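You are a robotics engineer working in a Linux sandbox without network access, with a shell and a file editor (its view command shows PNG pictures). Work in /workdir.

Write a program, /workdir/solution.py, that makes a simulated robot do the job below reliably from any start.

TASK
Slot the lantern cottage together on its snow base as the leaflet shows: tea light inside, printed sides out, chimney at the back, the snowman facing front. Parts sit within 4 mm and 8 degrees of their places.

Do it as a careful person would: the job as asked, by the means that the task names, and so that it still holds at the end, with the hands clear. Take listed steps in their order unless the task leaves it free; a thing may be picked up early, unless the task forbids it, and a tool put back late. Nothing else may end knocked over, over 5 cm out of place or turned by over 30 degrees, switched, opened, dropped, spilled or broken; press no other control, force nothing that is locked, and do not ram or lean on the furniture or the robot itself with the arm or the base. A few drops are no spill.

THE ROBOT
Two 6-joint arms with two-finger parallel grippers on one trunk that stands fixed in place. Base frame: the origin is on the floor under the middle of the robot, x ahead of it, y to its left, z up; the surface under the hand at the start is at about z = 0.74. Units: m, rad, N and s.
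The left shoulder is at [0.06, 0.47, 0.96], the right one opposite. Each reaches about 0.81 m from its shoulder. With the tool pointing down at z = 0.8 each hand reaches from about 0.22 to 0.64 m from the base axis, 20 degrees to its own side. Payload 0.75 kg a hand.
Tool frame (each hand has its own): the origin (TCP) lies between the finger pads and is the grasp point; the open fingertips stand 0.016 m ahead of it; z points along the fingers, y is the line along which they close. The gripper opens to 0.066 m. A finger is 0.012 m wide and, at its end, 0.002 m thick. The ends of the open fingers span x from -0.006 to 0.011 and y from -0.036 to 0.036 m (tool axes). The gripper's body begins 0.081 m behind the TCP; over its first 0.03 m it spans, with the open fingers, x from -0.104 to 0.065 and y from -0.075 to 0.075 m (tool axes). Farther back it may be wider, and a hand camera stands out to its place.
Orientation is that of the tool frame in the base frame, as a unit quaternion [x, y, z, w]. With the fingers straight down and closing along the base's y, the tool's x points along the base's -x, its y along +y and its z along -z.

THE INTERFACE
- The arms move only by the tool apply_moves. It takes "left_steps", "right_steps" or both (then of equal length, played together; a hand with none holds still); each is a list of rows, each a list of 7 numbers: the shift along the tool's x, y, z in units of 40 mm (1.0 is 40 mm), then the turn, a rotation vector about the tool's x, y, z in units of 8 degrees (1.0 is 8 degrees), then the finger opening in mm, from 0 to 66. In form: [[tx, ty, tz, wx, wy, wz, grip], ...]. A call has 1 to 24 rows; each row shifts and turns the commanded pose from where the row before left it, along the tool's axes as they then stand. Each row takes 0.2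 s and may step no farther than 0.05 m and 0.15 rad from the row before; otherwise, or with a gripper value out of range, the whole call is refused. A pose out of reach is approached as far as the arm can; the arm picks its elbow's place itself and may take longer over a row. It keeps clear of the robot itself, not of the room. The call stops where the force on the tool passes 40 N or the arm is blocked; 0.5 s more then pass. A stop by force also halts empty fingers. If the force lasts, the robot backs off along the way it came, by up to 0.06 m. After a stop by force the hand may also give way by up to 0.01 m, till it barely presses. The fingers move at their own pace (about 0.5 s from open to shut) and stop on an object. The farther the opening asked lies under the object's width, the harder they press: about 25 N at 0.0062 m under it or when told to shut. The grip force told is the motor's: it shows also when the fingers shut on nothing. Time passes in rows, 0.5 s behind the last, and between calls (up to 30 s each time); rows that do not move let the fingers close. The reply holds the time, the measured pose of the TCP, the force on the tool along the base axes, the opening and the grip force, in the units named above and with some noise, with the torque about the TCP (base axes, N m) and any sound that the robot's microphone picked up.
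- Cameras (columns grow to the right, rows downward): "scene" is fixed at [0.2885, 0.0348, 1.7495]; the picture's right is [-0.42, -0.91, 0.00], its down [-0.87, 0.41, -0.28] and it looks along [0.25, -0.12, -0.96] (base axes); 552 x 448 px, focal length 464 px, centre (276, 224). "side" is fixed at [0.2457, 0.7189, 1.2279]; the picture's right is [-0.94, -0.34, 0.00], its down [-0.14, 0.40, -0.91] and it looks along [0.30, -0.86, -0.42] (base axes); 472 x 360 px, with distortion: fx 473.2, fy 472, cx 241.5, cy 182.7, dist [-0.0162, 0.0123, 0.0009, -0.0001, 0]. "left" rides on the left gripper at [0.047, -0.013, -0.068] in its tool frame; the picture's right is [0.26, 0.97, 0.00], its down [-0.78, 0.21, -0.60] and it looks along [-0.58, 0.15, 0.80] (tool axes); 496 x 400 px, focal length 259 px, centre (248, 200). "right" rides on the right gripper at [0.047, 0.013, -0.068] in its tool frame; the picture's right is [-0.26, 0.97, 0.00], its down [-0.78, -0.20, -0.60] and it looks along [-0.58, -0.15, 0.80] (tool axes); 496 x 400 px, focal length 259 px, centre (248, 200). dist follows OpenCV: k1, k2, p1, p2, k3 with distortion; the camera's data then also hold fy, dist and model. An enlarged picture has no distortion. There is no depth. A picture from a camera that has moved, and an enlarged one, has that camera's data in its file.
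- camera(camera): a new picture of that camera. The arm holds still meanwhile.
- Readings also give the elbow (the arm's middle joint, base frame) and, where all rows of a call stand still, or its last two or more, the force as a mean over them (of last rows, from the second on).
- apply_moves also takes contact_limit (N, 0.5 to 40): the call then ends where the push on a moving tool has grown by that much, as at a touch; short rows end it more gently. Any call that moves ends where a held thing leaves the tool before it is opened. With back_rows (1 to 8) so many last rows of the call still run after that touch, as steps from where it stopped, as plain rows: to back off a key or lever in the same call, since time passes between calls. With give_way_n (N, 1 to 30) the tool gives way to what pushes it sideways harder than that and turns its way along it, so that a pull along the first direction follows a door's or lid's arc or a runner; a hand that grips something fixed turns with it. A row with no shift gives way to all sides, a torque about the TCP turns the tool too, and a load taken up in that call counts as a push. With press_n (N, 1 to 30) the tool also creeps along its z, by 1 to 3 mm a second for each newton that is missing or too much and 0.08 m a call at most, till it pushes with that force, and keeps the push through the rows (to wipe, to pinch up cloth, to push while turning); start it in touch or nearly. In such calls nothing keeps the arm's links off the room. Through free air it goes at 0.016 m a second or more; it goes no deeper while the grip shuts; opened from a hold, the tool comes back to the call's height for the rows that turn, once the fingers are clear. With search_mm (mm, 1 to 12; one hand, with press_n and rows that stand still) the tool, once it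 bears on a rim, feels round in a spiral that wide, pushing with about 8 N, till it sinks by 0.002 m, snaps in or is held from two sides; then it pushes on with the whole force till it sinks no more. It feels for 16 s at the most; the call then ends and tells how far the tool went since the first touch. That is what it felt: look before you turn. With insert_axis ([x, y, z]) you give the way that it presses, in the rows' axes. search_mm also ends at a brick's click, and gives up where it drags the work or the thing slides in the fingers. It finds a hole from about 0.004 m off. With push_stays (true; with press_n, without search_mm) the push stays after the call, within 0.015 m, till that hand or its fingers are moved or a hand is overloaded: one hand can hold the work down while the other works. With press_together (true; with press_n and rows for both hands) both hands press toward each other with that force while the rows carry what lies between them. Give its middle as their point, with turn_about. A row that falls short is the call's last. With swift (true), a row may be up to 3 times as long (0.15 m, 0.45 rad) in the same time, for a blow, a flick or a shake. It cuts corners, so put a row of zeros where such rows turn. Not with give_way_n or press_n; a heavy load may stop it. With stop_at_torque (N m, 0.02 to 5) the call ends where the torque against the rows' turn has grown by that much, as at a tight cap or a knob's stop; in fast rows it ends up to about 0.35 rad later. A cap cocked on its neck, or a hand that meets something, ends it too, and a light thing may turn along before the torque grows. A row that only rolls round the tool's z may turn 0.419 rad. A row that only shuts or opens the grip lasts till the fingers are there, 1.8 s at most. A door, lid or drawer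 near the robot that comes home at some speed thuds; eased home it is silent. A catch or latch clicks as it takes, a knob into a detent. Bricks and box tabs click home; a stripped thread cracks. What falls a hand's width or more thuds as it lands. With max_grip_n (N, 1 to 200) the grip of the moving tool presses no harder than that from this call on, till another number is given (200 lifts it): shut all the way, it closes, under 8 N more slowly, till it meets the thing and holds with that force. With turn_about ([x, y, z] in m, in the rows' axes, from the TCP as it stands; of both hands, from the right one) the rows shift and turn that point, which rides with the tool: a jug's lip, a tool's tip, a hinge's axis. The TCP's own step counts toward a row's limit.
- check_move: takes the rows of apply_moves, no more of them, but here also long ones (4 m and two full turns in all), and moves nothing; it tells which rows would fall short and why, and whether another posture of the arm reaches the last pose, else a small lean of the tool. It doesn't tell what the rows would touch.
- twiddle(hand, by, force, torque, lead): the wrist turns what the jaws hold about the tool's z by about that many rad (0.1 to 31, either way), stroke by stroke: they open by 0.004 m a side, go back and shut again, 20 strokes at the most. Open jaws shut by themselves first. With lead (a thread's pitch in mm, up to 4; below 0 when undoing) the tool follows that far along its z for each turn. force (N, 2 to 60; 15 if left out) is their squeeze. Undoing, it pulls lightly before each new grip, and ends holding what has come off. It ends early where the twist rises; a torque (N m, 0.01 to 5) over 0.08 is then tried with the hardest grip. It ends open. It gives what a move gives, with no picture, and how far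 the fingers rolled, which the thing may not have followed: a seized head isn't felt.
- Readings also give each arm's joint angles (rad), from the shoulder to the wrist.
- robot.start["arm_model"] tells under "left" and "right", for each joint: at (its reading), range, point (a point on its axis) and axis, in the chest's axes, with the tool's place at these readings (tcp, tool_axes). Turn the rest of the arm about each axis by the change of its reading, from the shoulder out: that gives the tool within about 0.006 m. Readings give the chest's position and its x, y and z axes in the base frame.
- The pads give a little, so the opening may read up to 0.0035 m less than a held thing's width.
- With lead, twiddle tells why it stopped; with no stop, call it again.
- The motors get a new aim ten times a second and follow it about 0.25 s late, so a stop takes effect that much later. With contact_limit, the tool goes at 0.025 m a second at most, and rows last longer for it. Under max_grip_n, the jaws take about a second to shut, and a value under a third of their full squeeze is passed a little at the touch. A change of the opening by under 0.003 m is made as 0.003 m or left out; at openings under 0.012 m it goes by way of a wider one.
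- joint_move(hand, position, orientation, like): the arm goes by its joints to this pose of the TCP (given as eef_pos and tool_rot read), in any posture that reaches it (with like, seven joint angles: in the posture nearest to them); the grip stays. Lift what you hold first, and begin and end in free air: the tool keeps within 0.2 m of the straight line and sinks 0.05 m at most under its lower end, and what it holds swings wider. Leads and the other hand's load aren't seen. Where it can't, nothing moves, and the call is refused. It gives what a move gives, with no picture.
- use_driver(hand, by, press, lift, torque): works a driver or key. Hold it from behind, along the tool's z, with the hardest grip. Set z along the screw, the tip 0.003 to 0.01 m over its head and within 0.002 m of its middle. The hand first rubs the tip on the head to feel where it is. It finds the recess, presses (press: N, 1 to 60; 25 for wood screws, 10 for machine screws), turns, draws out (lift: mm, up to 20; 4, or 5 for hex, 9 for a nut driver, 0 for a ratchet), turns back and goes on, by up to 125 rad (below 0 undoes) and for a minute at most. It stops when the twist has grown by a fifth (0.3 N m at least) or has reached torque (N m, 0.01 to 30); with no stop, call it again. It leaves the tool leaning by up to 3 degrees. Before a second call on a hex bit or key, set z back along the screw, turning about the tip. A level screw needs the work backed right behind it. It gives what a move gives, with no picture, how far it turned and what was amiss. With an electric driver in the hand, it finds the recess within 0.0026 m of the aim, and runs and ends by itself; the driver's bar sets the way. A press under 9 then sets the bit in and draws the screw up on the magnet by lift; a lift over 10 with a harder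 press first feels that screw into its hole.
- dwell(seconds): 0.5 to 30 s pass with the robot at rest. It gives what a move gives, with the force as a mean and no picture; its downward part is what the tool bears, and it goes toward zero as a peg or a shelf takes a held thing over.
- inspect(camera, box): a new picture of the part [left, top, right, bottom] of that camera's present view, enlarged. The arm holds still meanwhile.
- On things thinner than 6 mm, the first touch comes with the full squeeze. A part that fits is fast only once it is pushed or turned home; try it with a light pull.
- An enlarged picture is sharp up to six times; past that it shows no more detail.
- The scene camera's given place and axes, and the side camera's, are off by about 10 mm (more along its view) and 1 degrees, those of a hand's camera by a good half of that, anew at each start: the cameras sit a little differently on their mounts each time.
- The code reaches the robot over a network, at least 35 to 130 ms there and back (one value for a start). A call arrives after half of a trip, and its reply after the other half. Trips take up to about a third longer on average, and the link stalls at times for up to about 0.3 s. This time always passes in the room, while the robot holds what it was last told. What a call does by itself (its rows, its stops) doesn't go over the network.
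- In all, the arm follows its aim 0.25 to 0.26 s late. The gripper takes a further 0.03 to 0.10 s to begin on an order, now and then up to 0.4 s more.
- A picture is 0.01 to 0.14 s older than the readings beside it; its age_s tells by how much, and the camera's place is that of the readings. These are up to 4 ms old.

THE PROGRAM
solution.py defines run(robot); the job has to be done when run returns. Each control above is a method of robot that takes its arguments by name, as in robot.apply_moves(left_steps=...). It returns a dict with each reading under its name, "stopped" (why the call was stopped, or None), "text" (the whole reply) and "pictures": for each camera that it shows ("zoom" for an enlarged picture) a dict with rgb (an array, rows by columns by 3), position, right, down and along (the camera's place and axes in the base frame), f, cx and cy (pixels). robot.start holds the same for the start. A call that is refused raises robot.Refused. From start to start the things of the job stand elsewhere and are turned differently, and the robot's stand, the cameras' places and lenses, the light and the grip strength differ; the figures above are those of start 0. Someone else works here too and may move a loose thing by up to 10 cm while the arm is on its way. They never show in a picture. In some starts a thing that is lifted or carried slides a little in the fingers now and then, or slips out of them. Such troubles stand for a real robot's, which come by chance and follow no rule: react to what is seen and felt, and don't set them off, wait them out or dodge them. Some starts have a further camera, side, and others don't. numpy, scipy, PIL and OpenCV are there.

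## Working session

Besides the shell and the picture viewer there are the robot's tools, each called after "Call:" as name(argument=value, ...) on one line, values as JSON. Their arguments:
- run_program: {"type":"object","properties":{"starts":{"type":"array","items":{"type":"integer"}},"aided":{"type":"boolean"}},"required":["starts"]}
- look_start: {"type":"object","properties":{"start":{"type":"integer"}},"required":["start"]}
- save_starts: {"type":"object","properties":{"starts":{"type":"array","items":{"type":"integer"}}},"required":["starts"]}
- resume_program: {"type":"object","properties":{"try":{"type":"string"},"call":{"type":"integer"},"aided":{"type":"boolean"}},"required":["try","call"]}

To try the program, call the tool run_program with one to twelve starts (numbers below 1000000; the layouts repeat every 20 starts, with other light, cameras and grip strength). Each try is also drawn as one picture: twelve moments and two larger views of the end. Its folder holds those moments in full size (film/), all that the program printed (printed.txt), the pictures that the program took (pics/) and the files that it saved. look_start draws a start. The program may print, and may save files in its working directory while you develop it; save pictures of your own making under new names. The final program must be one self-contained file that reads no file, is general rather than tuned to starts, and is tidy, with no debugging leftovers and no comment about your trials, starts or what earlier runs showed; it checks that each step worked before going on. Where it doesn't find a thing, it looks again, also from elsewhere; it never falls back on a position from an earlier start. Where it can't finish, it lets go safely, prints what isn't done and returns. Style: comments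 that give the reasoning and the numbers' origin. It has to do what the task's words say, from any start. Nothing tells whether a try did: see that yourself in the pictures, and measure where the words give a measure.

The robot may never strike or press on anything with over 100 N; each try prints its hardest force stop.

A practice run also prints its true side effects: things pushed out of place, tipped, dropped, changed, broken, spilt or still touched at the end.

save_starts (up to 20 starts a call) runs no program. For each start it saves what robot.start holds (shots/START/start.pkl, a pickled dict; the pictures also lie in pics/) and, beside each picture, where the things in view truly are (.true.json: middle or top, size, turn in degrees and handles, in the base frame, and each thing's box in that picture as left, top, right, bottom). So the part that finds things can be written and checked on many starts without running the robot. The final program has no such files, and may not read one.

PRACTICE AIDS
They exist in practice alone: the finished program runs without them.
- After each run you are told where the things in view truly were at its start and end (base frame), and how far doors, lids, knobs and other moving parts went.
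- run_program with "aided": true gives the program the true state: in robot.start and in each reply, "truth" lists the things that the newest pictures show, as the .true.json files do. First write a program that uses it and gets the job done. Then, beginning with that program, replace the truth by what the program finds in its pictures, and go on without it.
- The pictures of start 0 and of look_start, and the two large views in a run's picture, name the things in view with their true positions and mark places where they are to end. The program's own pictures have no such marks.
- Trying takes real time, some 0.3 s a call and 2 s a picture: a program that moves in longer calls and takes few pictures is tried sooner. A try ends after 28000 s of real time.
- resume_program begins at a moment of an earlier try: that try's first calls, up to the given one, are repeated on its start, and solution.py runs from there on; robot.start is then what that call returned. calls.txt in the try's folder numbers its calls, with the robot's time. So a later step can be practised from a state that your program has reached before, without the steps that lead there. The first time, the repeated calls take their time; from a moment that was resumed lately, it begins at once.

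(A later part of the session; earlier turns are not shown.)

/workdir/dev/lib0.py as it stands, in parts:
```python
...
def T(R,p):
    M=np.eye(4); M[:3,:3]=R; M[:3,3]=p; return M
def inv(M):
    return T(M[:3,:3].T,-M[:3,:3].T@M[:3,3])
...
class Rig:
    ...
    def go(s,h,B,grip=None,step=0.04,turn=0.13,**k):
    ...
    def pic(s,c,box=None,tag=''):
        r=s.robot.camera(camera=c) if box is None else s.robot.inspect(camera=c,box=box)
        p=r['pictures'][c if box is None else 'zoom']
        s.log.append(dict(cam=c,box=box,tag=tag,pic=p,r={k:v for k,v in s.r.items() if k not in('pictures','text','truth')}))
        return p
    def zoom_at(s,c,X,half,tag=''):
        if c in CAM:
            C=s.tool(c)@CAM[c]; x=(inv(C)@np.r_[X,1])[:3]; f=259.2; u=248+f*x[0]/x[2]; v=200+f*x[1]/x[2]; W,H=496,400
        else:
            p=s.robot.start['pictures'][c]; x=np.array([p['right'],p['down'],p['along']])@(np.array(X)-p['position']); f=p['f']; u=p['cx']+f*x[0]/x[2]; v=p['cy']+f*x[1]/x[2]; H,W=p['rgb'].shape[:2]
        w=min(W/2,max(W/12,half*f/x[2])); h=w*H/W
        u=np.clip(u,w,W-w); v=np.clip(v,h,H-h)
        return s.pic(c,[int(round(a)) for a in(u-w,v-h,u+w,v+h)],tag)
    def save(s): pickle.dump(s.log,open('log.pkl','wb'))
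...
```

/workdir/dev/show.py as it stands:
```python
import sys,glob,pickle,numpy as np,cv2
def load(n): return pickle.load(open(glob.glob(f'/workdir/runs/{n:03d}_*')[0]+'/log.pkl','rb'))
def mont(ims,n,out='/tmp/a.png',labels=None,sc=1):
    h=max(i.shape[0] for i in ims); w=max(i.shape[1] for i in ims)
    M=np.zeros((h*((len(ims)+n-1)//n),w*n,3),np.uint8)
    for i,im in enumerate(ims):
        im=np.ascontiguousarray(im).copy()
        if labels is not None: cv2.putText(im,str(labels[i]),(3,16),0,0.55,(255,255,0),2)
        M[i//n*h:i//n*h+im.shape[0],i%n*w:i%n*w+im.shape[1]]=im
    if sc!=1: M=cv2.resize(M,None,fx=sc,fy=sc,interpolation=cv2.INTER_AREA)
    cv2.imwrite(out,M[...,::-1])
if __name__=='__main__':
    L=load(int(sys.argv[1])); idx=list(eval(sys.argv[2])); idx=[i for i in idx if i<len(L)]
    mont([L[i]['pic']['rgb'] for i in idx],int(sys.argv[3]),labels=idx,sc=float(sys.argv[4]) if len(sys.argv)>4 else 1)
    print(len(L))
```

View /tmp/a.png

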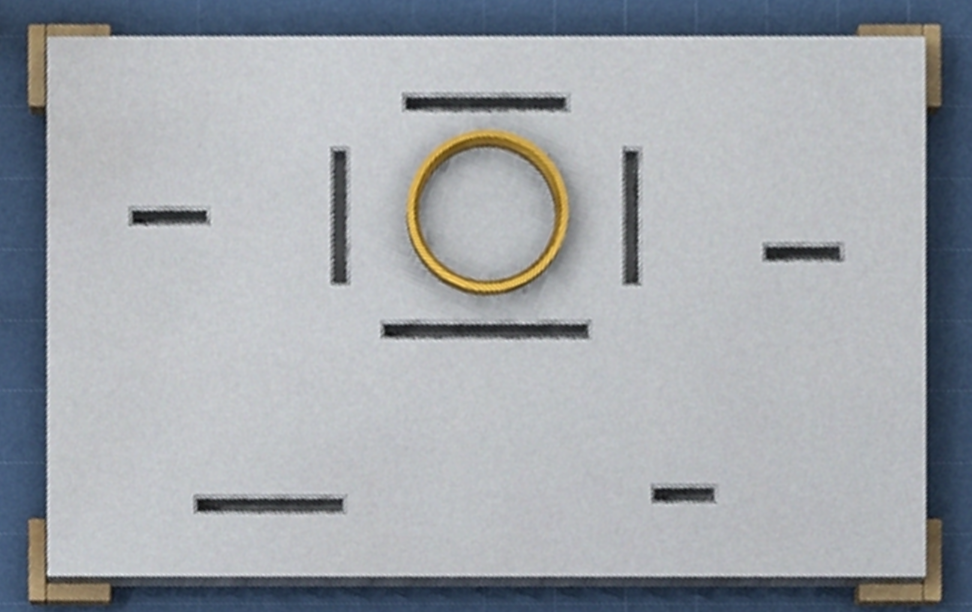

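```bash
cd /workdir; cat > dev/p1_geom.py <<'E'
import cv2
import numpy as np
from scipy.spatial.transform import Rotation

# ---------------------------------------------------------------------------------------------
# Poses. Lengths are in mm throughout; metres appear only where the robot is read.
# ---------------------------------------------------------------------------------------------

X_AXIS, Y_AXIS, Z_AXIS = np.eye(3)
DEG = np.pi / 180


def unit(v):
    v = np.asarray(v, float)
    return v / np.linalg.norm(v)


def frame(rot=np.eye(3), at=(0, 0, 0)):
    pose = np.eye(4)
    pose[:3, :3], pose[:3, 3] = rot, at
    return pose


def shift(x=0.0, y=0.0, z=0.0):
    return frame(at=(x, y, z))


def turn(axis, degrees):
    return frame(Rotation.from_rotvec(unit(axis) * degrees * DEG).as_matrix())


def inverse(pose):
    return frame(pose[:3, :3].T, -pose[:3, :3].T @ pose[:3, 3])


def apply(pose, points):
    return np.asarray(points, float) @ pose[:3, :3].T + pose[:3, 3]


def to_pose(six):
    """A pose from a shift (mm) and a rotation vector (degrees)."""
    return frame(Rotation.from_rotvec(np.asarray(six[3:], float) * DEG).as_matrix(), six[:3])


def to_six(pose):
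    return np.r_[pose[:3, 3], Rotation.from_matrix(pose[:3, :3]).as_rotvec() / DEG]


def squared_up(pose):
    """The nearest pose whose axes are exactly at right angles; readings come rounded."""
    u, _, vt = np.linalg.svd(pose[:3, :3])
    return frame(u @ vt, pose[:3, 3])


def heading(v):
    return np.arctan2(v[1], v[0]) / DEG


def wrap(degrees, period=360):
    return (degrees + period / 2) % period - period / 2


E
cat > dev/p2_shape.py <<'E'
# ---------------------------------------------------------------------------------------------
# Solids made of flat coloured faces.
# ---------------------------------------------------------------------------------------------

class Shape:
    """Faces are loops that run anticlockwise as seen from outside; further loops are holes."""

    def __init__(self):
        self.loops, self.colours, self.normals, self.offsets = [], [], [], []
        self._edges = None

    def face(self, loop, colour, holes=()):
        loop = np.asarray(loop, float)
        normal = np.cross(loop, np.roll(loop, -1, 0)).sum(0)
        if np.linalg.norm(normal) > 1e-6:
            self.loops.append([loop] + [np.asarray(h, float) for h in holes])
            self.colours.append(colour)
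            self.normals.append(unit(normal))
            self.offsets.append(unit(normal) @ loop.mean(0))
        return self

    def band(self, low, high, colour):
        """The faces between two loops with equally many corners."""
        for i in range(len(low)):
            self.face([low[i - 1], low[i], high[i], high[i - 1]], colour)
        return self

    def prism(self, low, high, colour, top=None, bottom=None, holes=()):
        self.band(low, high, colour).face(high, top or colour, holes)
        return self.face(low[::-1], bottom or colour)

    def add(self, other, pose=np.eye(4)):
        for loops, colour in zip(other.loops, other.colours):
            self.face(apply(pose, loops[0]), colour, [apply(pose, h) for h in loops[1:]])
        return self

    def edges(self):
        """Every edge once, as an array of end point pairs."""
        if self._edges is None:
            found = {}
            for loop in (loop for loops in self.loops for loop in loops):
                for a, b in zip(loop, np.roll(loop, 1, 0)):
                    found[tuple(sorted([tuple(a.round(2)), tuple(b.round(2))]))] = (a, b)
            self._edges = np.array(list(found.values()))
        return self._edges


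def rect(dx, dy, z, x=0.0, y=0.0):
    return np.array([[x + i * dx / 2, y + j * dy / 2, z] for i, j in ((-1, -1), (1, -1), (1, 1), (-1, 1))])


def circle(radius, z, x=0.0, y=0.0, corners=24):
    a = np.arange(corners) * 2 * np.pi / corners
    return np.c_[x + radius * np.cos(a), y + radius * np.sin(a), np.full(corners, z)]


def block(dx, dy, z0, z1, colour, x=0.0, y=0.0, **more):
    return Shape().prism(rect(dx, dy, z0, x, y), rect(dx, dy, z1, x, y), colour, **more)


def sink_slot(shape, dx, dy, top, floor, rim, inside, x=0.0, y=0.0):
    """Adds the faces of a slot with a 1 mm chamfer and returns its mouth."""
    mouth, throat, foot = rect(dx + 2, dy + 2, top, x, y), rect(dx, dy, top - 1, x, y), rect(dx, dy, floor, x, y)
    shape.band(mouth, throat, rim).band(throat, foot, inside).face(foot, inside)
    return mouth


E
cat > dev/p4_vision.py <<'E'
# ---------------------------------------------------------------------------------------------
# Seeing: the models are drawn into a picture's view, their edges are sought along their normals,
# and the poses of cameras and parts are fitted to what is found.
# ---------------------------------------------------------------------------------------------

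class Node:
    """A pose relative to a parent (None: the board), and perhaps a shape that rides with it."""

    def __init__(self, pose=np.eye(4), parent=None, shape=None, name="", sharp=True):
        self.pose, self.parent, self.shape, self.name = pose.copy(), parent, shape, name
        self.sharp = sharp  # False: it hides what lies behind it, but its edges aren't used

    def world(self):
        return self.pose if self.parent is None else self.parent.world() @ self.pose

    def attach(self, parent):
        self.pose = self.world() if parent is None else inverse(parent.world()) @ self.world()
        self.parent = parent

    def rides_on(self, node):
        return self is node or (self.parent is not None and self.parent.rides_on(node))


def features(rgb):
    """Brightness and two colour axes from the logs of the channels. Differences of these don't
    depend on exposure or colour cast. Brightness counts less, as shadows change it most."""
    r, g, b = np.moveaxis(np.log(np.asarray(rgb, np.float32) + 14), -1, 0)
    return np.stack([(r + g + b) * 0.25, (r - b) * 0.7, (r + b - 2 * g) * 0.5], -1).astype(np.float32)


def sample(image, uv):
    uv = np.asarray(uv, np.float32)
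    flat = uv.reshape(-1, 2)
    count = len(flat)
    flat = np.pad(flat, ((0, -count % 1000), (0, 0))).reshape(-1, 1000, 2)  # remap limits each side
    got = cv2.remap(image, flat, None, cv2.INTER_LINEAR, borderMode=cv2.BORDER_REPLICATE)
    return got.reshape(-1, 3)[:count].reshape(*uv.shape[:-1], 3)


def edge_score(step, expected):
    """From 0 to 1: how well a measured step of the features agrees with the expected one."""
    size = np.linalg.norm(expected, axis=-1)
    along = (step * expected).sum(-1) / size
    across = np.sqrt(np.maximum((step * step).sum(-1) - along * along, 0))
    return np.clip((along - 0.7 * across) / (0.55 * size), 0, 1), along


class Picture:
    NEAR = 8.0

    def __init__(self, data, camera):
        self.rgb, self.camera = np.asarray(data["rgb"])[..., :3], camera
        self.f = float(data["f"])
        self.centre = np.array([data["cx"], data["cy"]]) - 0.5  # to the index of the pixel's middle
        self.size = np.array(self.rgb.shape[1::-1])
        self._smoothed = {}

    def smoothed(self, sigma):
        if sigma not in self._smoothed:
            self._smoothed[sigma] = cv2.GaussianBlur(features(self.rgb), (0, 0), sigma)
        return self._smoothed[sigma]

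    def pixel(self, points):
        """Pixels of points that are given in the camera's frame."""
        return points[..., :2] / points[..., 2:] * self.f + self.centre

    def project(self, points):
        return self.pixel(apply(inverse(self.camera.world()), points))

    def inside(self, uv, margin=0):
        return ((uv >= margin) & (uv <= self.size - 1 - margin)).all(-1)

    def clipped(self, loop):
        """The part of a loop that lies in front of the camera."""
        if loop[:, 2].min() >= self.NEAR:
            return loop
        out = []
        for a, b in zip(np.roll(loop, 1, 0), loop):
            if (a[2] < self.NEAR) != (b[2] < self.NEAR):
                out.append(a + (b - a) * (self.NEAR - a[2]) / (b[2] - a[2]))
            if b[2] >= self.NEAR:
                out.append(b)
        return np.array(out).reshape(-1, 3)

    def sees(self, points):
        """False if these camera-frame points all lie beyond one border of the view."""
        low, high = -self.centre / self.f, (self.size - self.centre) / self.f
        xy, z = points[:, :2], points[:, 2:]
        return not ((xy < low * z).all(0).any() or (xy > high * z).all(0).any())

    def draw(self, bodies):
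        """Which face each pixel shows, and for each face its body, plane and features."""
        width, height = self.size
        ids, nearness = np.zeros((height, width), np.int32), np.zeros((height, width), np.float32)
        rays_u = ((np.arange(width) - self.centre[0]) / self.f).astype(np.float32)
        rays_v = ((np.arange(height) - self.centre[1]) / self.f).astype(np.float32)
        owners, planes, colours = [-1], [[0, 0, 0, -1e9]], [WOOD]
        to_camera = inverse(self.camera.world())
        for index, body in enumerate(bodies):
            world = body.world()
            pose, shape = to_camera @ world, body.shape
            if not self.sees(apply(pose, shape.edges().reshape(-1, 3))):
                continue
            normals = np.array(shape.normals) @ pose[:3, :3].T
            offsets = np.array(shape.offsets) + normals @ pose[:3, 3]
            light = 0.64 + 0.36 * np.maximum(np.array(shape.normals) @ world[2, :3], 0)  # from above
            for k in np.flatnonzero(offsets < -0.01):
                loops = [self.clipped(apply(pose, loop)) for loop in shape.loops[k]]
                if len(loops[0]) < 3:
                    continue
                loops = [self.pixel(loop) for loop in loops if len(loop) > 2]
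                u0, v0 = np.maximum(np.floor(loops[0].min(0)), 0).astype(int)
                u1, v1 = np.minimum(np.ceil(loops[0].max(0)) + 1, self.size).astype(int)
                if u0 >= u1 or v0 >= v1:
                    continue
                mask = np.zeros((v1 - v0, u1 - u0), np.uint8)
                cv2.fillPoly(mask, [np.rint((loop - (u0, v0)) * 8).astype(np.int32) for loop in loops], 1, shift=3)
                a, b, c = (normals[k] / offsets[k]).astype(np.float32)
                near = a * rays_u[u0:u1] + b * rays_v[v0:v1, None] + c
                shown = (mask > 0) & (near > nearness[v0:v1, u0:u1])
                nearness[v0:v1, u0:u1][shown] = near[shown]
                ids[v0:v1, u0:u1][shown] = len(owners)
                owners.append(index)
                planes.append([*normals[k], offsets[k]])
                colours.append(np.array(shape.colours[k]) * light[k])
        return ids, np.array(owners), np.array(planes, float), np.array(colours, float)

    def marks(self, bodies, spacing=7):
        """Points on the visible edges: their body, their place and way on it, the expected step."""
        ids, owners, planes, colours = self.draw(bodies)
        looks = features(colours)
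        to_camera = inverse(self.camera.world())
        out = []
        for index, body in enumerate(bodies):
            if not body.sharp or index not in owners:
                continue
            pose, ends = to_camera @ body.world(), body.shape.edges()
            seen = apply(pose, ends)
            depth = np.maximum(seen[..., 2:], 40)
            span = np.linalg.norm(np.diff(seen[..., :2] / depth, axis=1)[:, 0], axis=1) * self.f
            counts = np.minimum(np.rint(span / spacing + 0.2), 600).astype(int)
            which = np.repeat(np.arange(len(ends)), counts)
            part = (np.arange(len(which)) - np.repeat(np.cumsum(counts) - counts, counts) + 0.5) / counts[which]
            way = ends[which, 1] - ends[which, 0]
            place = ends[which, 0] + way * part[:, None]
            keep = apply(pose, place)[:, 2] > 2 * self.NEAR
            keep[keep] = self.inside(self.pixel(apply(pose, place[keep])), 4)
            place, way = place[keep], way[keep] / np.linalg.norm(way[keep], axis=1)[:, None]
            points, uv, normal = self.trace(pose, place, way)
            sides = [ids[tuple(np.rint(uv + s * normal).astype(int).T[::-1])] for s in (-1.8, 1.8)]
            gaps = [(planes[s, :3] * points).sum(1) - planes[s, 3] for s in sides]
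            # Visible: in front of what is drawn on both sides, and on a face of its own on one.
            keep = (gaps[0] > -0.05) & (gaps[1] > -0.05)
            keep &= np.any([(owners[s] == index) & (g < 0.05) for s, g in zip(sides, gaps)], 0)
            step = looks[sides[1]] - looks[sides[0]]
            keep &= np.linalg.norm(step, axis=1) > 0.33  # weaker steps are lost in the shading
            out.append((body, place[keep], way[keep], step[keep]))
        return [mark for mark in out if len(mark[1])]

    def trace(self, pose, place, way):
        points = apply(pose, place)
        uv = self.pixel(points)
        along = self.pixel(points + 0.01 * way @ pose[:3, :3].T) - uv
        along /= np.linalg.norm(along, axis=1)[:, None] + 1e-12
        return points, uv, along[:, ::-1] * (-1, 1)

    def traced(self, body, place, way):
        return self.trace(inverse(self.camera.world()) @ body.world(), place, way)

    def seek(self, uv, normal, step, reach):
        """The offset along each normal to the best fitting edge within reach, and its score."""
        line = np.arange(-reach - 3, reach + 4)
        profile = sample(self.smoothed(0.8), uv[:, None] + line[:, None] * normal[:, None])
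        score, _ = edge_score(profile[:, 4:] - profile[:, :-4], step[:, None])
        _, slope = edge_score(profile[:, 3:-1] - profile[:, 1:-3], step[:, None])
        before, here, after = slope[:, :-2], slope[:, 1:-1], slope[:, 2:]
        offsets = line[3:-3]
        score = score[:, 1:-1] * ((here >= before) & (here > after))
        score *= self.inside(uv[:, None] + offsets[:, None] * normal[:, None], 2)
        best = np.argmax(score * np.exp(-0.7 * (offsets / reach) ** 2), axis=1)
        rows = np.arange(len(uv))
        before, here, after = before[rows, best], here[rows, best], after[rows, best]
        fine = 0.5 * (after - before) / np.maximum(2 * here - before - after, 1e-6)
        return offsets[best] + np.clip(fine, -0.5, 0.5), score[rows, best]

    def agreement(self, uv, normal, step, offsets, sigma):
        """The mean edge score of the marks when they are moved by each of the offsets."""
        image, at = self.smoothed(sigma), uv + offsets[:, None]
        gap = (1.3 * sigma + 0.7) * normal
        score, _ = edge_score(sample(image, at + gap) - sample(image, at - gap), step)
        return (score * self.inside(at, 2)).mean(1)

    def best_shift(self, marks, reach, rolls=(0,)):
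        """The shift (px) and the turn about the picture's centre that suit the marks best."""
        traced = [self.traced(*mark[:3]) for mark in marks]
        uv, normal = (np.concatenate([t[i] for t in traced]) for i in (1, 2))
        step = np.concatenate([mark[3] for mark in marks])
        uv, normal, step = (a[::len(a) // 260 + 1] for a in (uv, normal, step))
        pitch = max(2, int(round(reach / 16)))
        line = np.arange(-(reach // pitch), reach // pitch + 1) * pitch
        offsets = np.stack(np.meshgrid(line, line), -1).reshape(-1, 2)
        liking = 1 - 0.1 * (np.linalg.norm(offsets, axis=1) / reach) ** 2
        results = []
        for roll in rolls:
            rot = turn(Z_AXIS, roll)[:2, :2]
            scores = liking * self.agreement((uv - self.centre) @ rot.T + self.centre, normal @ rot.T,
                                             step, offsets, 0.7 * pitch)
            results.append((scores.max(), roll, *offsets[scores.argmax()]))
        _, roll, du, dv = max(results)
        return np.array([du, dv]), roll, uv.mean(0)

    def aim_camera(self, bodies, reach, rolls=(0,)):
        """A coarse search: turns the camera so that the fixed edges fall on those in the picture."""
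        marks = [m for m in self.marks(bodies) if not m[0].rides_on(self.camera)]
        if marks:
            move, roll, middle = self.best_shift(marks, reach, rolls)
            rolled = turn(Z_AXIS, roll)
            old = unit(apply(rolled, [*(middle - self.centre), self.f]))
            new = unit([*(old[:2] / old[2] * self.f + move), self.f])
            swing = frame(Rotation.from_rotvec(np.cross(old, new)).as_matrix())
            self.camera.pose = self.camera.pose @ inverse(swing @ rolled)


class Fit:
    """Fits the poses of some nodes to the edges in some pictures.

    free maps each node to its uncertainty before the fit: six sigmas (mm, degrees) along and about
    its own axes, or a covariance. reaches are the distances (px) over which edges are sought, one
    for each round. prior gives the expected poses where they differ from the starting ones.
    """

    def __init__(self, pictures, bodies, free, reaches=(10, 5, 3), prior=None):
        self.free = list(free)
        expected = [(prior or {}).get(node, node.pose).copy() for node in self.free]
        spreads = [np.asarray(s, float) for s in free.values()]
        stiffness = [np.linalg.inv(s if s.ndim == 2 else np.diag(s ** 2)) for s in spreads]
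        for reach in reaches:
            self.matches = []
            for picture in pictures:
                for body, place, way, step in picture.marks(bodies):
                    _, uv, normal = picture.traced(body, place, way)
                    offset, score = picture.seek(uv, normal, step, reach)
                    self.matches.append((picture, body, place, way, uv + offset[:, None] * normal, score))
            for width in np.geomspace(1.5 * reach, max(0.5 * reach, 1.6), 5):
                self.improve(expected, stiffness, width)

    def misses(self, picture, body, place, way, found):
        points, uv, normal = picture.traced(body, place, way)
        return points, normal, ((found - uv) * normal).sum(1)

    def improve(self, expected, stiffness, width):
        """One Gauss-Newton step with Tukey's weights, which drop misses beyond width (px)."""
        size = 6 * len(self.free)
        matrix, pull = np.zeros((size, size)), np.zeros(size)
        for k, node in enumerate(self.free):
            own = slice(6 * k, 6 * k + 6)
            matrix[own, own] += stiffness[k]
            pull[own] += stiffness[k] @ to_six(inverse(node.pose) @ expected[k])
        for picture, body, place, way, found, score in self.matches:
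            points, normal, miss = self.misses(picture, body, place, way, found)
            depth = points[:, 2:]
            slope = picture.f / depth * np.c_[normal, -(normal * points[:, :2] / depth).sum(1)]
            rows = np.zeros((len(miss), size))
            for k, node in enumerate(self.free):
                sign = int(body.rides_on(node)) - int(picture.camera.rides_on(node))
                if sign:
                    to_node = inverse(node.world()) @ picture.camera.world()
                    push = slope @ to_node[:3, :3].T
                    rows[:, 6 * k:6 * k + 6] = sign * np.c_[push, np.cross(apply(to_node, points), push) * DEG]
            # Neighbouring marks err alike, so each counts as good to 1.5 px only.
            weight = score * np.maximum(1 - (miss / width) ** 2, 0) ** 2 / 1.5 ** 2
            matrix += rows.T @ (rows * weight[:, None])
            pull += rows.T @ (weight * miss)
        self.covariance = np.linalg.inv(matrix)
        for node, change in zip(self.free, (self.covariance @ pull).reshape(-1, 6)):
            node.pose = node.pose @ to_pose(change)

    def spread(self, node):
        k = 6 * self.free.index(node)
        return self.covariance[k:k + 6, k:k + 6]

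    def support(self, bodies=None, picture=None):
        """The share of the expected edge marks that were found in place, and their number."""
        hits = total = 0
        for match in self.matches:
            if (bodies is None or match[1] in bodies) and picture in (None, match[0]):
                hits += int(((np.abs(self.misses(*match[:5])[2]) < 1.5) & (match[5] > 0.25)).sum())
                total += len(match[5])
        return hits / max(total, 1), hits


E
cat > dev/p3_model.py <<'E'
WHITE, BLUE, GOLD, TAN = (210, 210, 212), (70, 98, 140), (200, 158, 58), (172, 140, 98)
WOOD, DARK, BLACK = (185, 152, 105), (85, 85, 88), (36, 36, 36)
RED, GREEN, TEAL, BROWN = (158, 28, 42), (24, 76, 44), (52, 146, 136), (150, 96, 48)
SLOTS = {"door gable": (-6.5, 0, 0, 56), "back gable": (56.5, 0, 180, 44), "left wall": (25, 40.5, -90, 36),
         "right wall": (25, -40.5, 90, 36), "tall fir foot": (25, 88, 0, 20), "short fir foot": (15, -88, 0, 20),
         "fence": (-55, 60, 0, 40), "snowman": (-52, -55, 0, 16)}
def base_shape():
    s = Shape(); holes = []
    for x, y, yaw, tab in SLOTS.values():
        dx, dy = (3.8, tab + 0.8) if yaw % 180 == 0 else (tab + 0.8, 3.8)
        holes.append(sink_slot(s, dx, dy, 12, 2, (185, 185, 188), DARK, x, y))
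    s.prism(rect(150, 244, 0), rect(150, 244, 12), WHITE, holes=holes)
    ring = [circle(r, z, 25) for r, z in ((22.5, 12), (22.5, 18), (20.5, 18), (19, 16.5), (19, 12))]
    for a, b in zip(ring, ring[1:]): s.band(a, b, GOLD)
    return s
def board_shape():
    return block(280, 680, -10, 0, BLUE, x=-20)
E
cat > dev/dv.py <<'E'
import sys,glob,pickle,time,os
D='/workdir/dev/'
for f in sorted(glob.glob(D+'p[1-4]_*.py')): exec(compile(open(f).read(),f,'exec'))
from show import load,mont
np.set_printoptions(precision=2,suppress=True,linewidth=170)
def campose(p):
    return squared_up(frame(np.c_[p['right'],p['down'],p['along']],np.array(p['position'])*1000))
def overlay(pic,bodies,fit=None,up=1):
    im=cv2.resize(pic.rgb,None,fx=up,fy=up,interpolation=cv2.INTER_CUBIC)
    if fit is None:
        for b,place,way,step in pic.marks(bodies,3):
            for u in pic.traced(b,place,way)[1]:
                u=np.rint((u+.5)*up-.5).astype(int); im[u[1],u[0]]=(255,0,255) if up==1 else (255,255,0)
    else:
        for m in fit.matches:
            if m[0] is pic:
                uv=pic.traced(*m[1:4])[1]; miss=fit.misses(*m[:5])[2]
                for u,e,s in zip(uv,miss,m[5]):
                    cv2.circle(im,tuple(np.rint((u+.5)*up-.5).astype(int)),1,(0,255,0) if abs(e)<1.5 and s>.25 else (255,0,255),-1)
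    return im
def synth(pic,bodies):
    ids,o,p,c=pic.draw(bodies); return c[ids].clip(0,255).astype('u1')
E
cat > /tmp/t.py <<'E'
exec(open('/workdir/dev/dv.py').read())
L=load(8); B=shift(420,-40,750)
bodies=[Node(shape=base_shape()),Node(shape=board_shape())]
ims=[]
for i in [0,1,4,5,6,7,8,9,27,28,29,30]:
    p=L[i]['pic']; C0=inverse(B)@campose(p); cam=Node(C0); pic=Picture(p,cam); t=time.time()
    pic.aim_camera(bodies,int(min(pic.f*0.12,120)),(-4,-2,0,2,4)); t1=time.time()
    f=Fit([pic],bodies,{cam:[15,15,15,4,4,4]},(14,10,6,4,3),{cam:C0})
    print(i,pic.f,to_six(inverse(C0)@cam.pose),f.support(),np.sqrt(np.diag(f.spread(cam))),'%.2f %.2f'%(t1-t,time.time()-t1))
    ims.append(overlay(pic,bodies,f))
mont(ims,4,sc=0.75)
E
cd dev; python3 /tmp/t.py 2>&1 | tail -20 || true; cd ..; PYTHONPATH=dev python3 /tmp/t.py
```

```text
Traceback (most recent call last):
  File "/tmp/t.py", line 1, in <module>
    exec(open('/workdir/dev/dv.py').read())
    ~~~~^^^^^^^^^^^^^^^^^^^^^^^^^^^^^^^^^^^
  File "<string>", line 4, in <module>
ModuleNotFoundError: No module named 'show'Traceback (most recent call last):
  File "/tmp/t.py", line 1, in <module>
    exec(open('/workdir/dev/dv.py').read())
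    ~~~~^^^^^^^^^^^^^^^^^^^^^^^^^^^^^^^^^^^
  File "<string>", line 3, in <module>
  File "/workdir/dev/p1_geom.py", line 1, in <module>
    import cv2
ModuleNotFoundError: No module named 'cv2'
```

View /tmp/a.png

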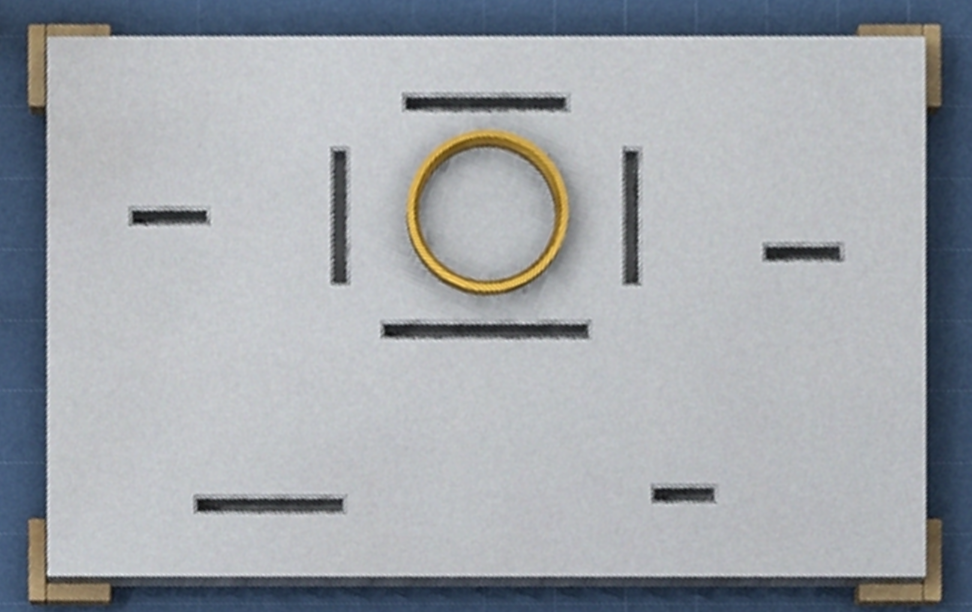

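```bash
cd /workdir; sed -i "s#^D='/workdir/dev/'#D='/workdir/dev/'; sys.path.insert(0,D)#" dev/dv.py; python3 /tmp/t.py
```

```text
0 1032.6 [ 4.83 10.61 19.12 -0.22  0.93  1.01] (0.923943661971831, 328) [6.77 7.77 1.3  0.32 0.28 0.07] 0.63 0.22
1 2729.9 [12.1  11.81 21.79 -0.18  0.63  1.03] (0.8609112709832134, 359) [ 8.32 10.41  1.18  0.43  0.35  0.08] 0.49 0.22
4 259.2 [-9.09 -4.59 -0.55 -1.11  0.64 -2.83] (0.7408759124087592, 203) [0.88 1.58 0.5  0.32 0.15 0.15] 0.20 0.16
5 458.7 [-10.37  -4.8   -0.13  -1.19   0.88  -2.67] (0.7709923664122137, 303) [1.24 0.84 0.26 0.17 0.24 0.11] 0.46 0.20
6 259.2 [-7.51 -7.43 -1.02 -0.86  0.33 -3.1 ] (0.744927536231884, 257) [0.95 1.14 0.26 0.25 0.21 0.11] 0.20 0.17
7 942.5 [-8.73  4.57 -0.7   1.98  0.61 -2.53] (0.7568238213399504, 305) [0.87 1.72 0.26 0.4  0.21 0.1 ] 0.30 0.13
8 259.2 [-9.85 -2.19 -5.35  1.06  1.7  -2.12] (0.5060240963855421, 336) [0.64 0.38 0.29 0.07 0.11 0.1 ] 0.24 0.19
9 849.8 [-10.19  -1.71  -1.52   1.18   1.84  -1.94] (0.7712895377128953, 317) [0.95 0.97 0.23 0.25 0.24 0.17] 0.28 0.12
27 259.2 [ -5.48 -11.39  -1.93  -3.9   -1.69   0.8 ] (0.6890459363957597, 195) [0.93 1.69 0.59 0.34 0.17 0.17] 0.12 0.10
28 460.8 [ -3.63 -11.36  -1.02  -3.95  -2.05   0.57] (0.7763819095477387, 309) [0.9  0.96 0.32 0.18 0.17 0.11] 0.40 0.17
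29 259.2 [-6.08  3.76  1.76 -0.29  0.27  2.66] (0.6067415730337079, 378) [0.54 0.36 0.26 0.07 0.09 0.09] 0.24 0.15
30 909.4 [-5.49  7.5   4.51  0.66  0.03  2.14] (0.78, 312) [0.78 0.99 0.27 0.24 0.19 0.16] 0.23 0.15
```

View /tmp/a.png

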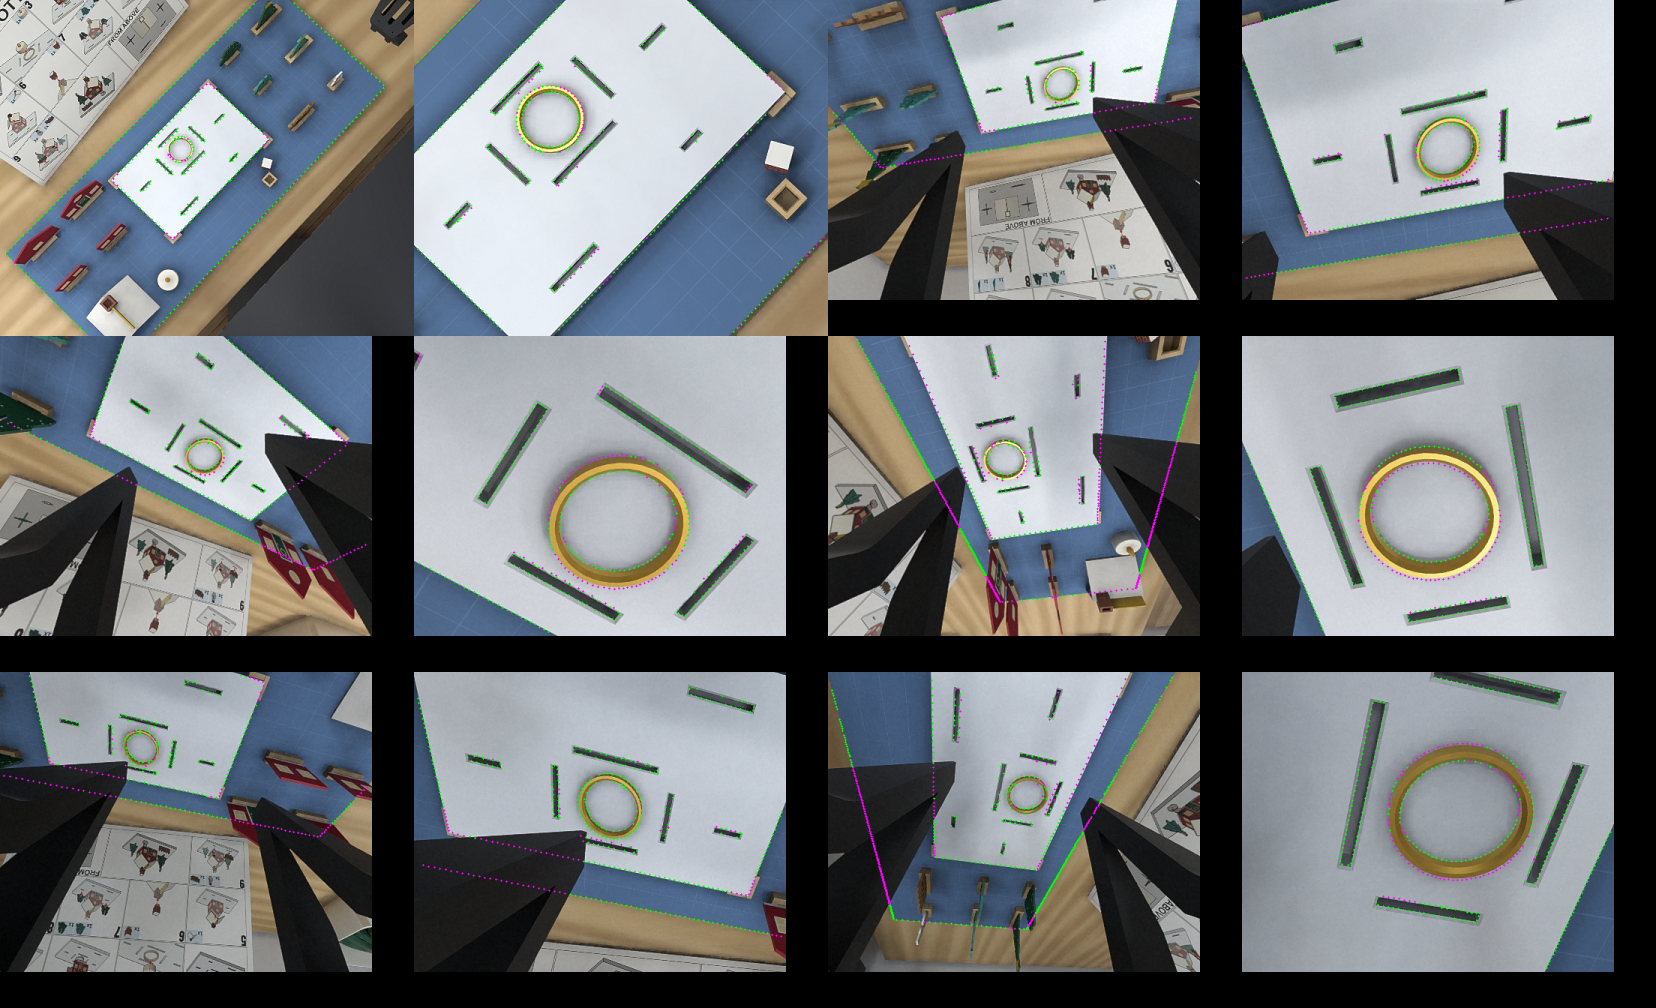

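```bash
cd /workdir; python3 - <<'E'
s=open('dev/p4_vision.py').read()
a=s.index("            pose, ends = to_camera @ body.world(), body.shape.edges()")
b=s.index("            points, uv, normal = self.trace(pose, place, way)")
s=s[:a]+'''            pose = to_camera @ body.world()
            place, way = self.spread_over(body.shape.edges(), pose, spacing)
'''+s[b:]
a=s.index("    def marks(self")
s=s[:a]+'''    def spread_over(self, ends, pose, spacing):
        """Places on the edges, evenly spaced in the picture and clear of its border, and their ways."""
        seen = apply(pose, ends)
        low, high = (4 - self.centre) / self.f, (self.size - 5 - self.centre) / self.f
        room = np.concatenate([seen[..., :2] - low * seen[..., 2:], high * seen[..., 2:] - seen[..., :2],
                               seen[..., 2:] - 2 * self.NEAR], -1)
        a, b = room[:, 0], room[:, 1]
        cut = a / np.where(a == b, 1e-9, a - b)
        first, last = np.where(a < 0, cut, 0).max(1), np.where(b < 0, cut, 1).min(1)
        keep = (first < last) & ~((a < 0) & (b < 0)).any(1)
        way = (ends[:, 1] - ends[:, 0])[keep]
        ends = ends[keep, :1] + way[:, None] * np.c_[first, last][keep, :, None]
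        seen = apply(pose, ends)
        span = np.linalg.norm(np.diff(self.pixel(seen), axis=1)[:, 0], axis=1)
        counts = np.rint(span / spacing + 0.2).astype(int)
        which = np.repeat(np.arange(len(ends)), counts)
        part = (np.arange(len(which)) - np.repeat(np.cumsum(counts) - counts, counts) + 0.5) / counts[which]
        near, far = seen[which, 0, 2], seen[which, 1, 2]
        part = (part * near / (part * near + (1 - part) * far))[:, None]
        way = way / np.linalg.norm(way, axis=1)[:, None]
        return ends[which, 0] * (1 - part) + ends[which, 1] * part, way[which]

'''+s[a:]
open('dev/p4_vision.py','w').write(s)
E
cat >> dev/dv.py <<'E'
def rectify(pic,P,a0,a1,b0,b1,sc=6,grid=10,gain=1.0,shape=None):
    """plane: P's y (to the left) and z (up), at P's x=0"""
    a,b=np.meshgrid(np.arange(a1,a0,-1/sc),np.arange(b1,b0,-1/sc))
    uv=pic.project(apply(P,np.stack([0*a,a,b],-1))).astype('f4')
    im=cv2.remap(pic.rgb,uv,None,cv2.INTER_CUBIC)
    im=(255*(im/255.)**(1/gain)).astype('u1')
    o=im.copy()
    for k in range(int(np.ceil(a0/grid))*grid,int(a1)+1,grid):
        x=int(round((a1-k)*sc)); cv2.line(o,(x,0),(x,9999),(255,255,255)); cv2.putText(im,str(k),(x+1,im.shape[0]-3),0,.35,(255,255,0))
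    for k in range(int(np.ceil(b0/grid))*grid,int(b1)+1,grid):
        y=int(round((b1-k)*sc)); cv2.line(o,(0,y),(9999,y),(255,255,255)); cv2.putText(im,str(k),(0,y-1),0,.35,(255,255,0))
    im=cv2.addWeighted(im,.75,o,.25,0)
    if shape is not None:
        for e in shape.edges():
            if (e[:,0]<0).all(): cv2.line(im,*[tuple(np.rint(np.array([(a1-p[1])*sc,(b1-p[2])*sc])*8).astype(int)) for p in e],(255,0,255),1,cv2.LINE_AA,3)
    return im
def views(L,B):
    """group pictures by camera pose"""
    cams={}; pics=[]
    for e in L:
        p=e['pic']; key=(e['cam'],e['r']['t'] if e['cam'] in('left','right') else 0)
        if key not in cams:
            cams[key]=Node(inverse(B)@campose(p),name=e['cam']); cams[key].read=cams[key].pose.copy(); cams[key].r=e['r']; cams[key].pics=[]
        pics.append(Picture(p,cams[key])); cams[key].pics.append(pics[-1])
    return list(cams.values()),pics
E
cat > dev/e1.py <<'E'
def run(robot):
    g=Rig(robot)
    B=np.array([0.42,-0.04,0.76])
    def tp(h,p,yaw,pitch=0,roll=0,grip=None):
        R=Ro.from_euler('z',yaw,degrees=True)*Ro.from_euler('y',-pitch,degrees=True)*Ro.from_euler('x',roll,degrees=True)*Ro.from_quat([0,1,0,0])
        g.go(h,T(R.as_matrix(),p),grip=grip)
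    tp('left',[0.30,0.40,1.0],0); 
    for h,y in (('right',-0.06),('left',-0.0)):
        tp(h,[0.39,y,0.90],0); tp(h,[0.39,y,0.81],0,-30)
        for o in (66,50,35,20,10,0):
            g.go(h,g.cmd[h],grip=o); robot.dwell(seconds=0.6); g.go(h,g.cmd[h])
            g.pic(h)
            if o in (35,10): g.pic(h,[150,90,350,250])
        tp(h,[0.39,y,0.90],0,grip=66)
        tp(h,[0.30,0.4*np.sign(y+0.03),1.0],0)
    # one hand looks at the other
    tp('right',[0.36,-0.2,0.97],0,-15,50)
    for yaw in (0,45,90,135):
        tp('left',[0.40,0.12,0.89],-yaw,grip=30); g.pic('right'); g.zoom_at('right',[0.40,0.12,0.94],0.11)
    g.save()
E
cat dev/lib0.py dev/e1.py > solution.py
cat > /tmp/t.py <<'E'
exec(open('/workdir/dev/dv.py').read())
L=load(8); B=shift(420,-40,750)
bodies=[Node(shape=base_shape()),Node(shape=board_shape())]
cams,pics=views(L,B)
for cam in cams:
    pic=cam.pics[0]
    pic.aim_camera(bodies,int(min(pic.f*0.12,120)),(-4,-2,0,2,4))
    f=Fit([pic],bodies,{cam:[10,10,10,3,3,3]},(14,10,6,4,3),{cam:cam.read})
    f=Fit(cam.pics,bodies,{cam:[10,10,10,3,3,3]},(8,6,4,3),{cam:cam.read})
    print(pics.index(pic),to_six(inverse(cam.read)@cam.pose),f.support(),np.sqrt(np.diag(f.spread(cam))))
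pickle.dump([c.pose for c in cams],open('/tmp/c8.pkl','wb'))
ims=[rectify(pics[i],shift(x-1.5,y,0),-38,38,-3,104,5,gain=1.5) for i,x,y in [(11,-90,-190),(12,-90,-280),(13,0,-185),(14,0,-280),(15,80,-185),(16,80,-280),(34,0,190),(36,80,180)]]
mont(ims,4)
E
python3 /tmp/t.py
```

```text
0 [ 9.57 17.42 19.72  0.06  0.73  1.05] (0.839754816112084, 959) [2.62 3.   0.46 0.12 0.11 0.03]
4 [-8.8  -4.33 -0.17 -1.14  0.63 -2.77] (0.7555205047318612, 479) [0.63 0.75 0.24 0.15 0.12 0.08]
6 [-11.14  -4.07   0.13   0.09   1.15  -2.51] (0.71, 497) [0.59 0.75 0.17 0.18 0.14 0.08]
8 [-9.53 -3.22 -1.51  0.79  1.66 -2.1 ] (0.7, 539) [0.57 0.43 0.15 0.11 0.14 0.1 ]
10 [-14.09  -0.91   1.86  -0.74   1.39  -2.88] (0.6473779385171791, 358) [0.89 0.88 0.68 0.13 0.12 0.04]
17 [-10.22   1.7   -0.53   0.35   1.02  -2.65] (0.7482993197278912, 220) [1.43 1.17 0.72 0.21 0.25 0.07]
21 [-11.74  -0.67  -3.92   1.17   2.47  -1.62] (0.7159353348729792, 310) [1.48 0.69 0.54 0.09 0.23 0.13]
25 [-9.67 -3.32  0.56  0.2   0.72 -2.72] (0.6091954022988506, 212) [0.89 0.86 0.49 0.18 0.19 0.13]
27 [ -4.7  -11.13  -1.52  -3.94  -1.9    0.67] (0.7503828483920367, 490) [0.72 0.86 0.29 0.17 0.14 0.09]
29 [-5.79  2.7   4.71 -0.5   0.09  2.58] (0.6979020979020979, 499) [0.49 0.43 0.17 0.1  0.12 0.1 ]
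31 [-6.72 -2.04 -4.65 -2.21 -3.77  1.35] (0.3696236559139785, 275) [0.65 0.41 0.34 0.07 0.1  0.07]
38 [-9.72 -4.06  1.49 -3.13 -0.27  1.97] (0.48091603053435117, 189) [2.41 0.95 0.67 0.18 0.37 0.15]
42 [-1.85  7.01  1.48  0.68 -0.3   2.98] (0.5988372093023255, 309) [1.28 0.57 0.38 0.1  0.2  0.09]
46 [ 0.6   3.59  0.57  0.83 -1.87  2.88] (0.7329545454545454, 258) [0.87 0.96 0.54 0.14 0.16 0.21]
```

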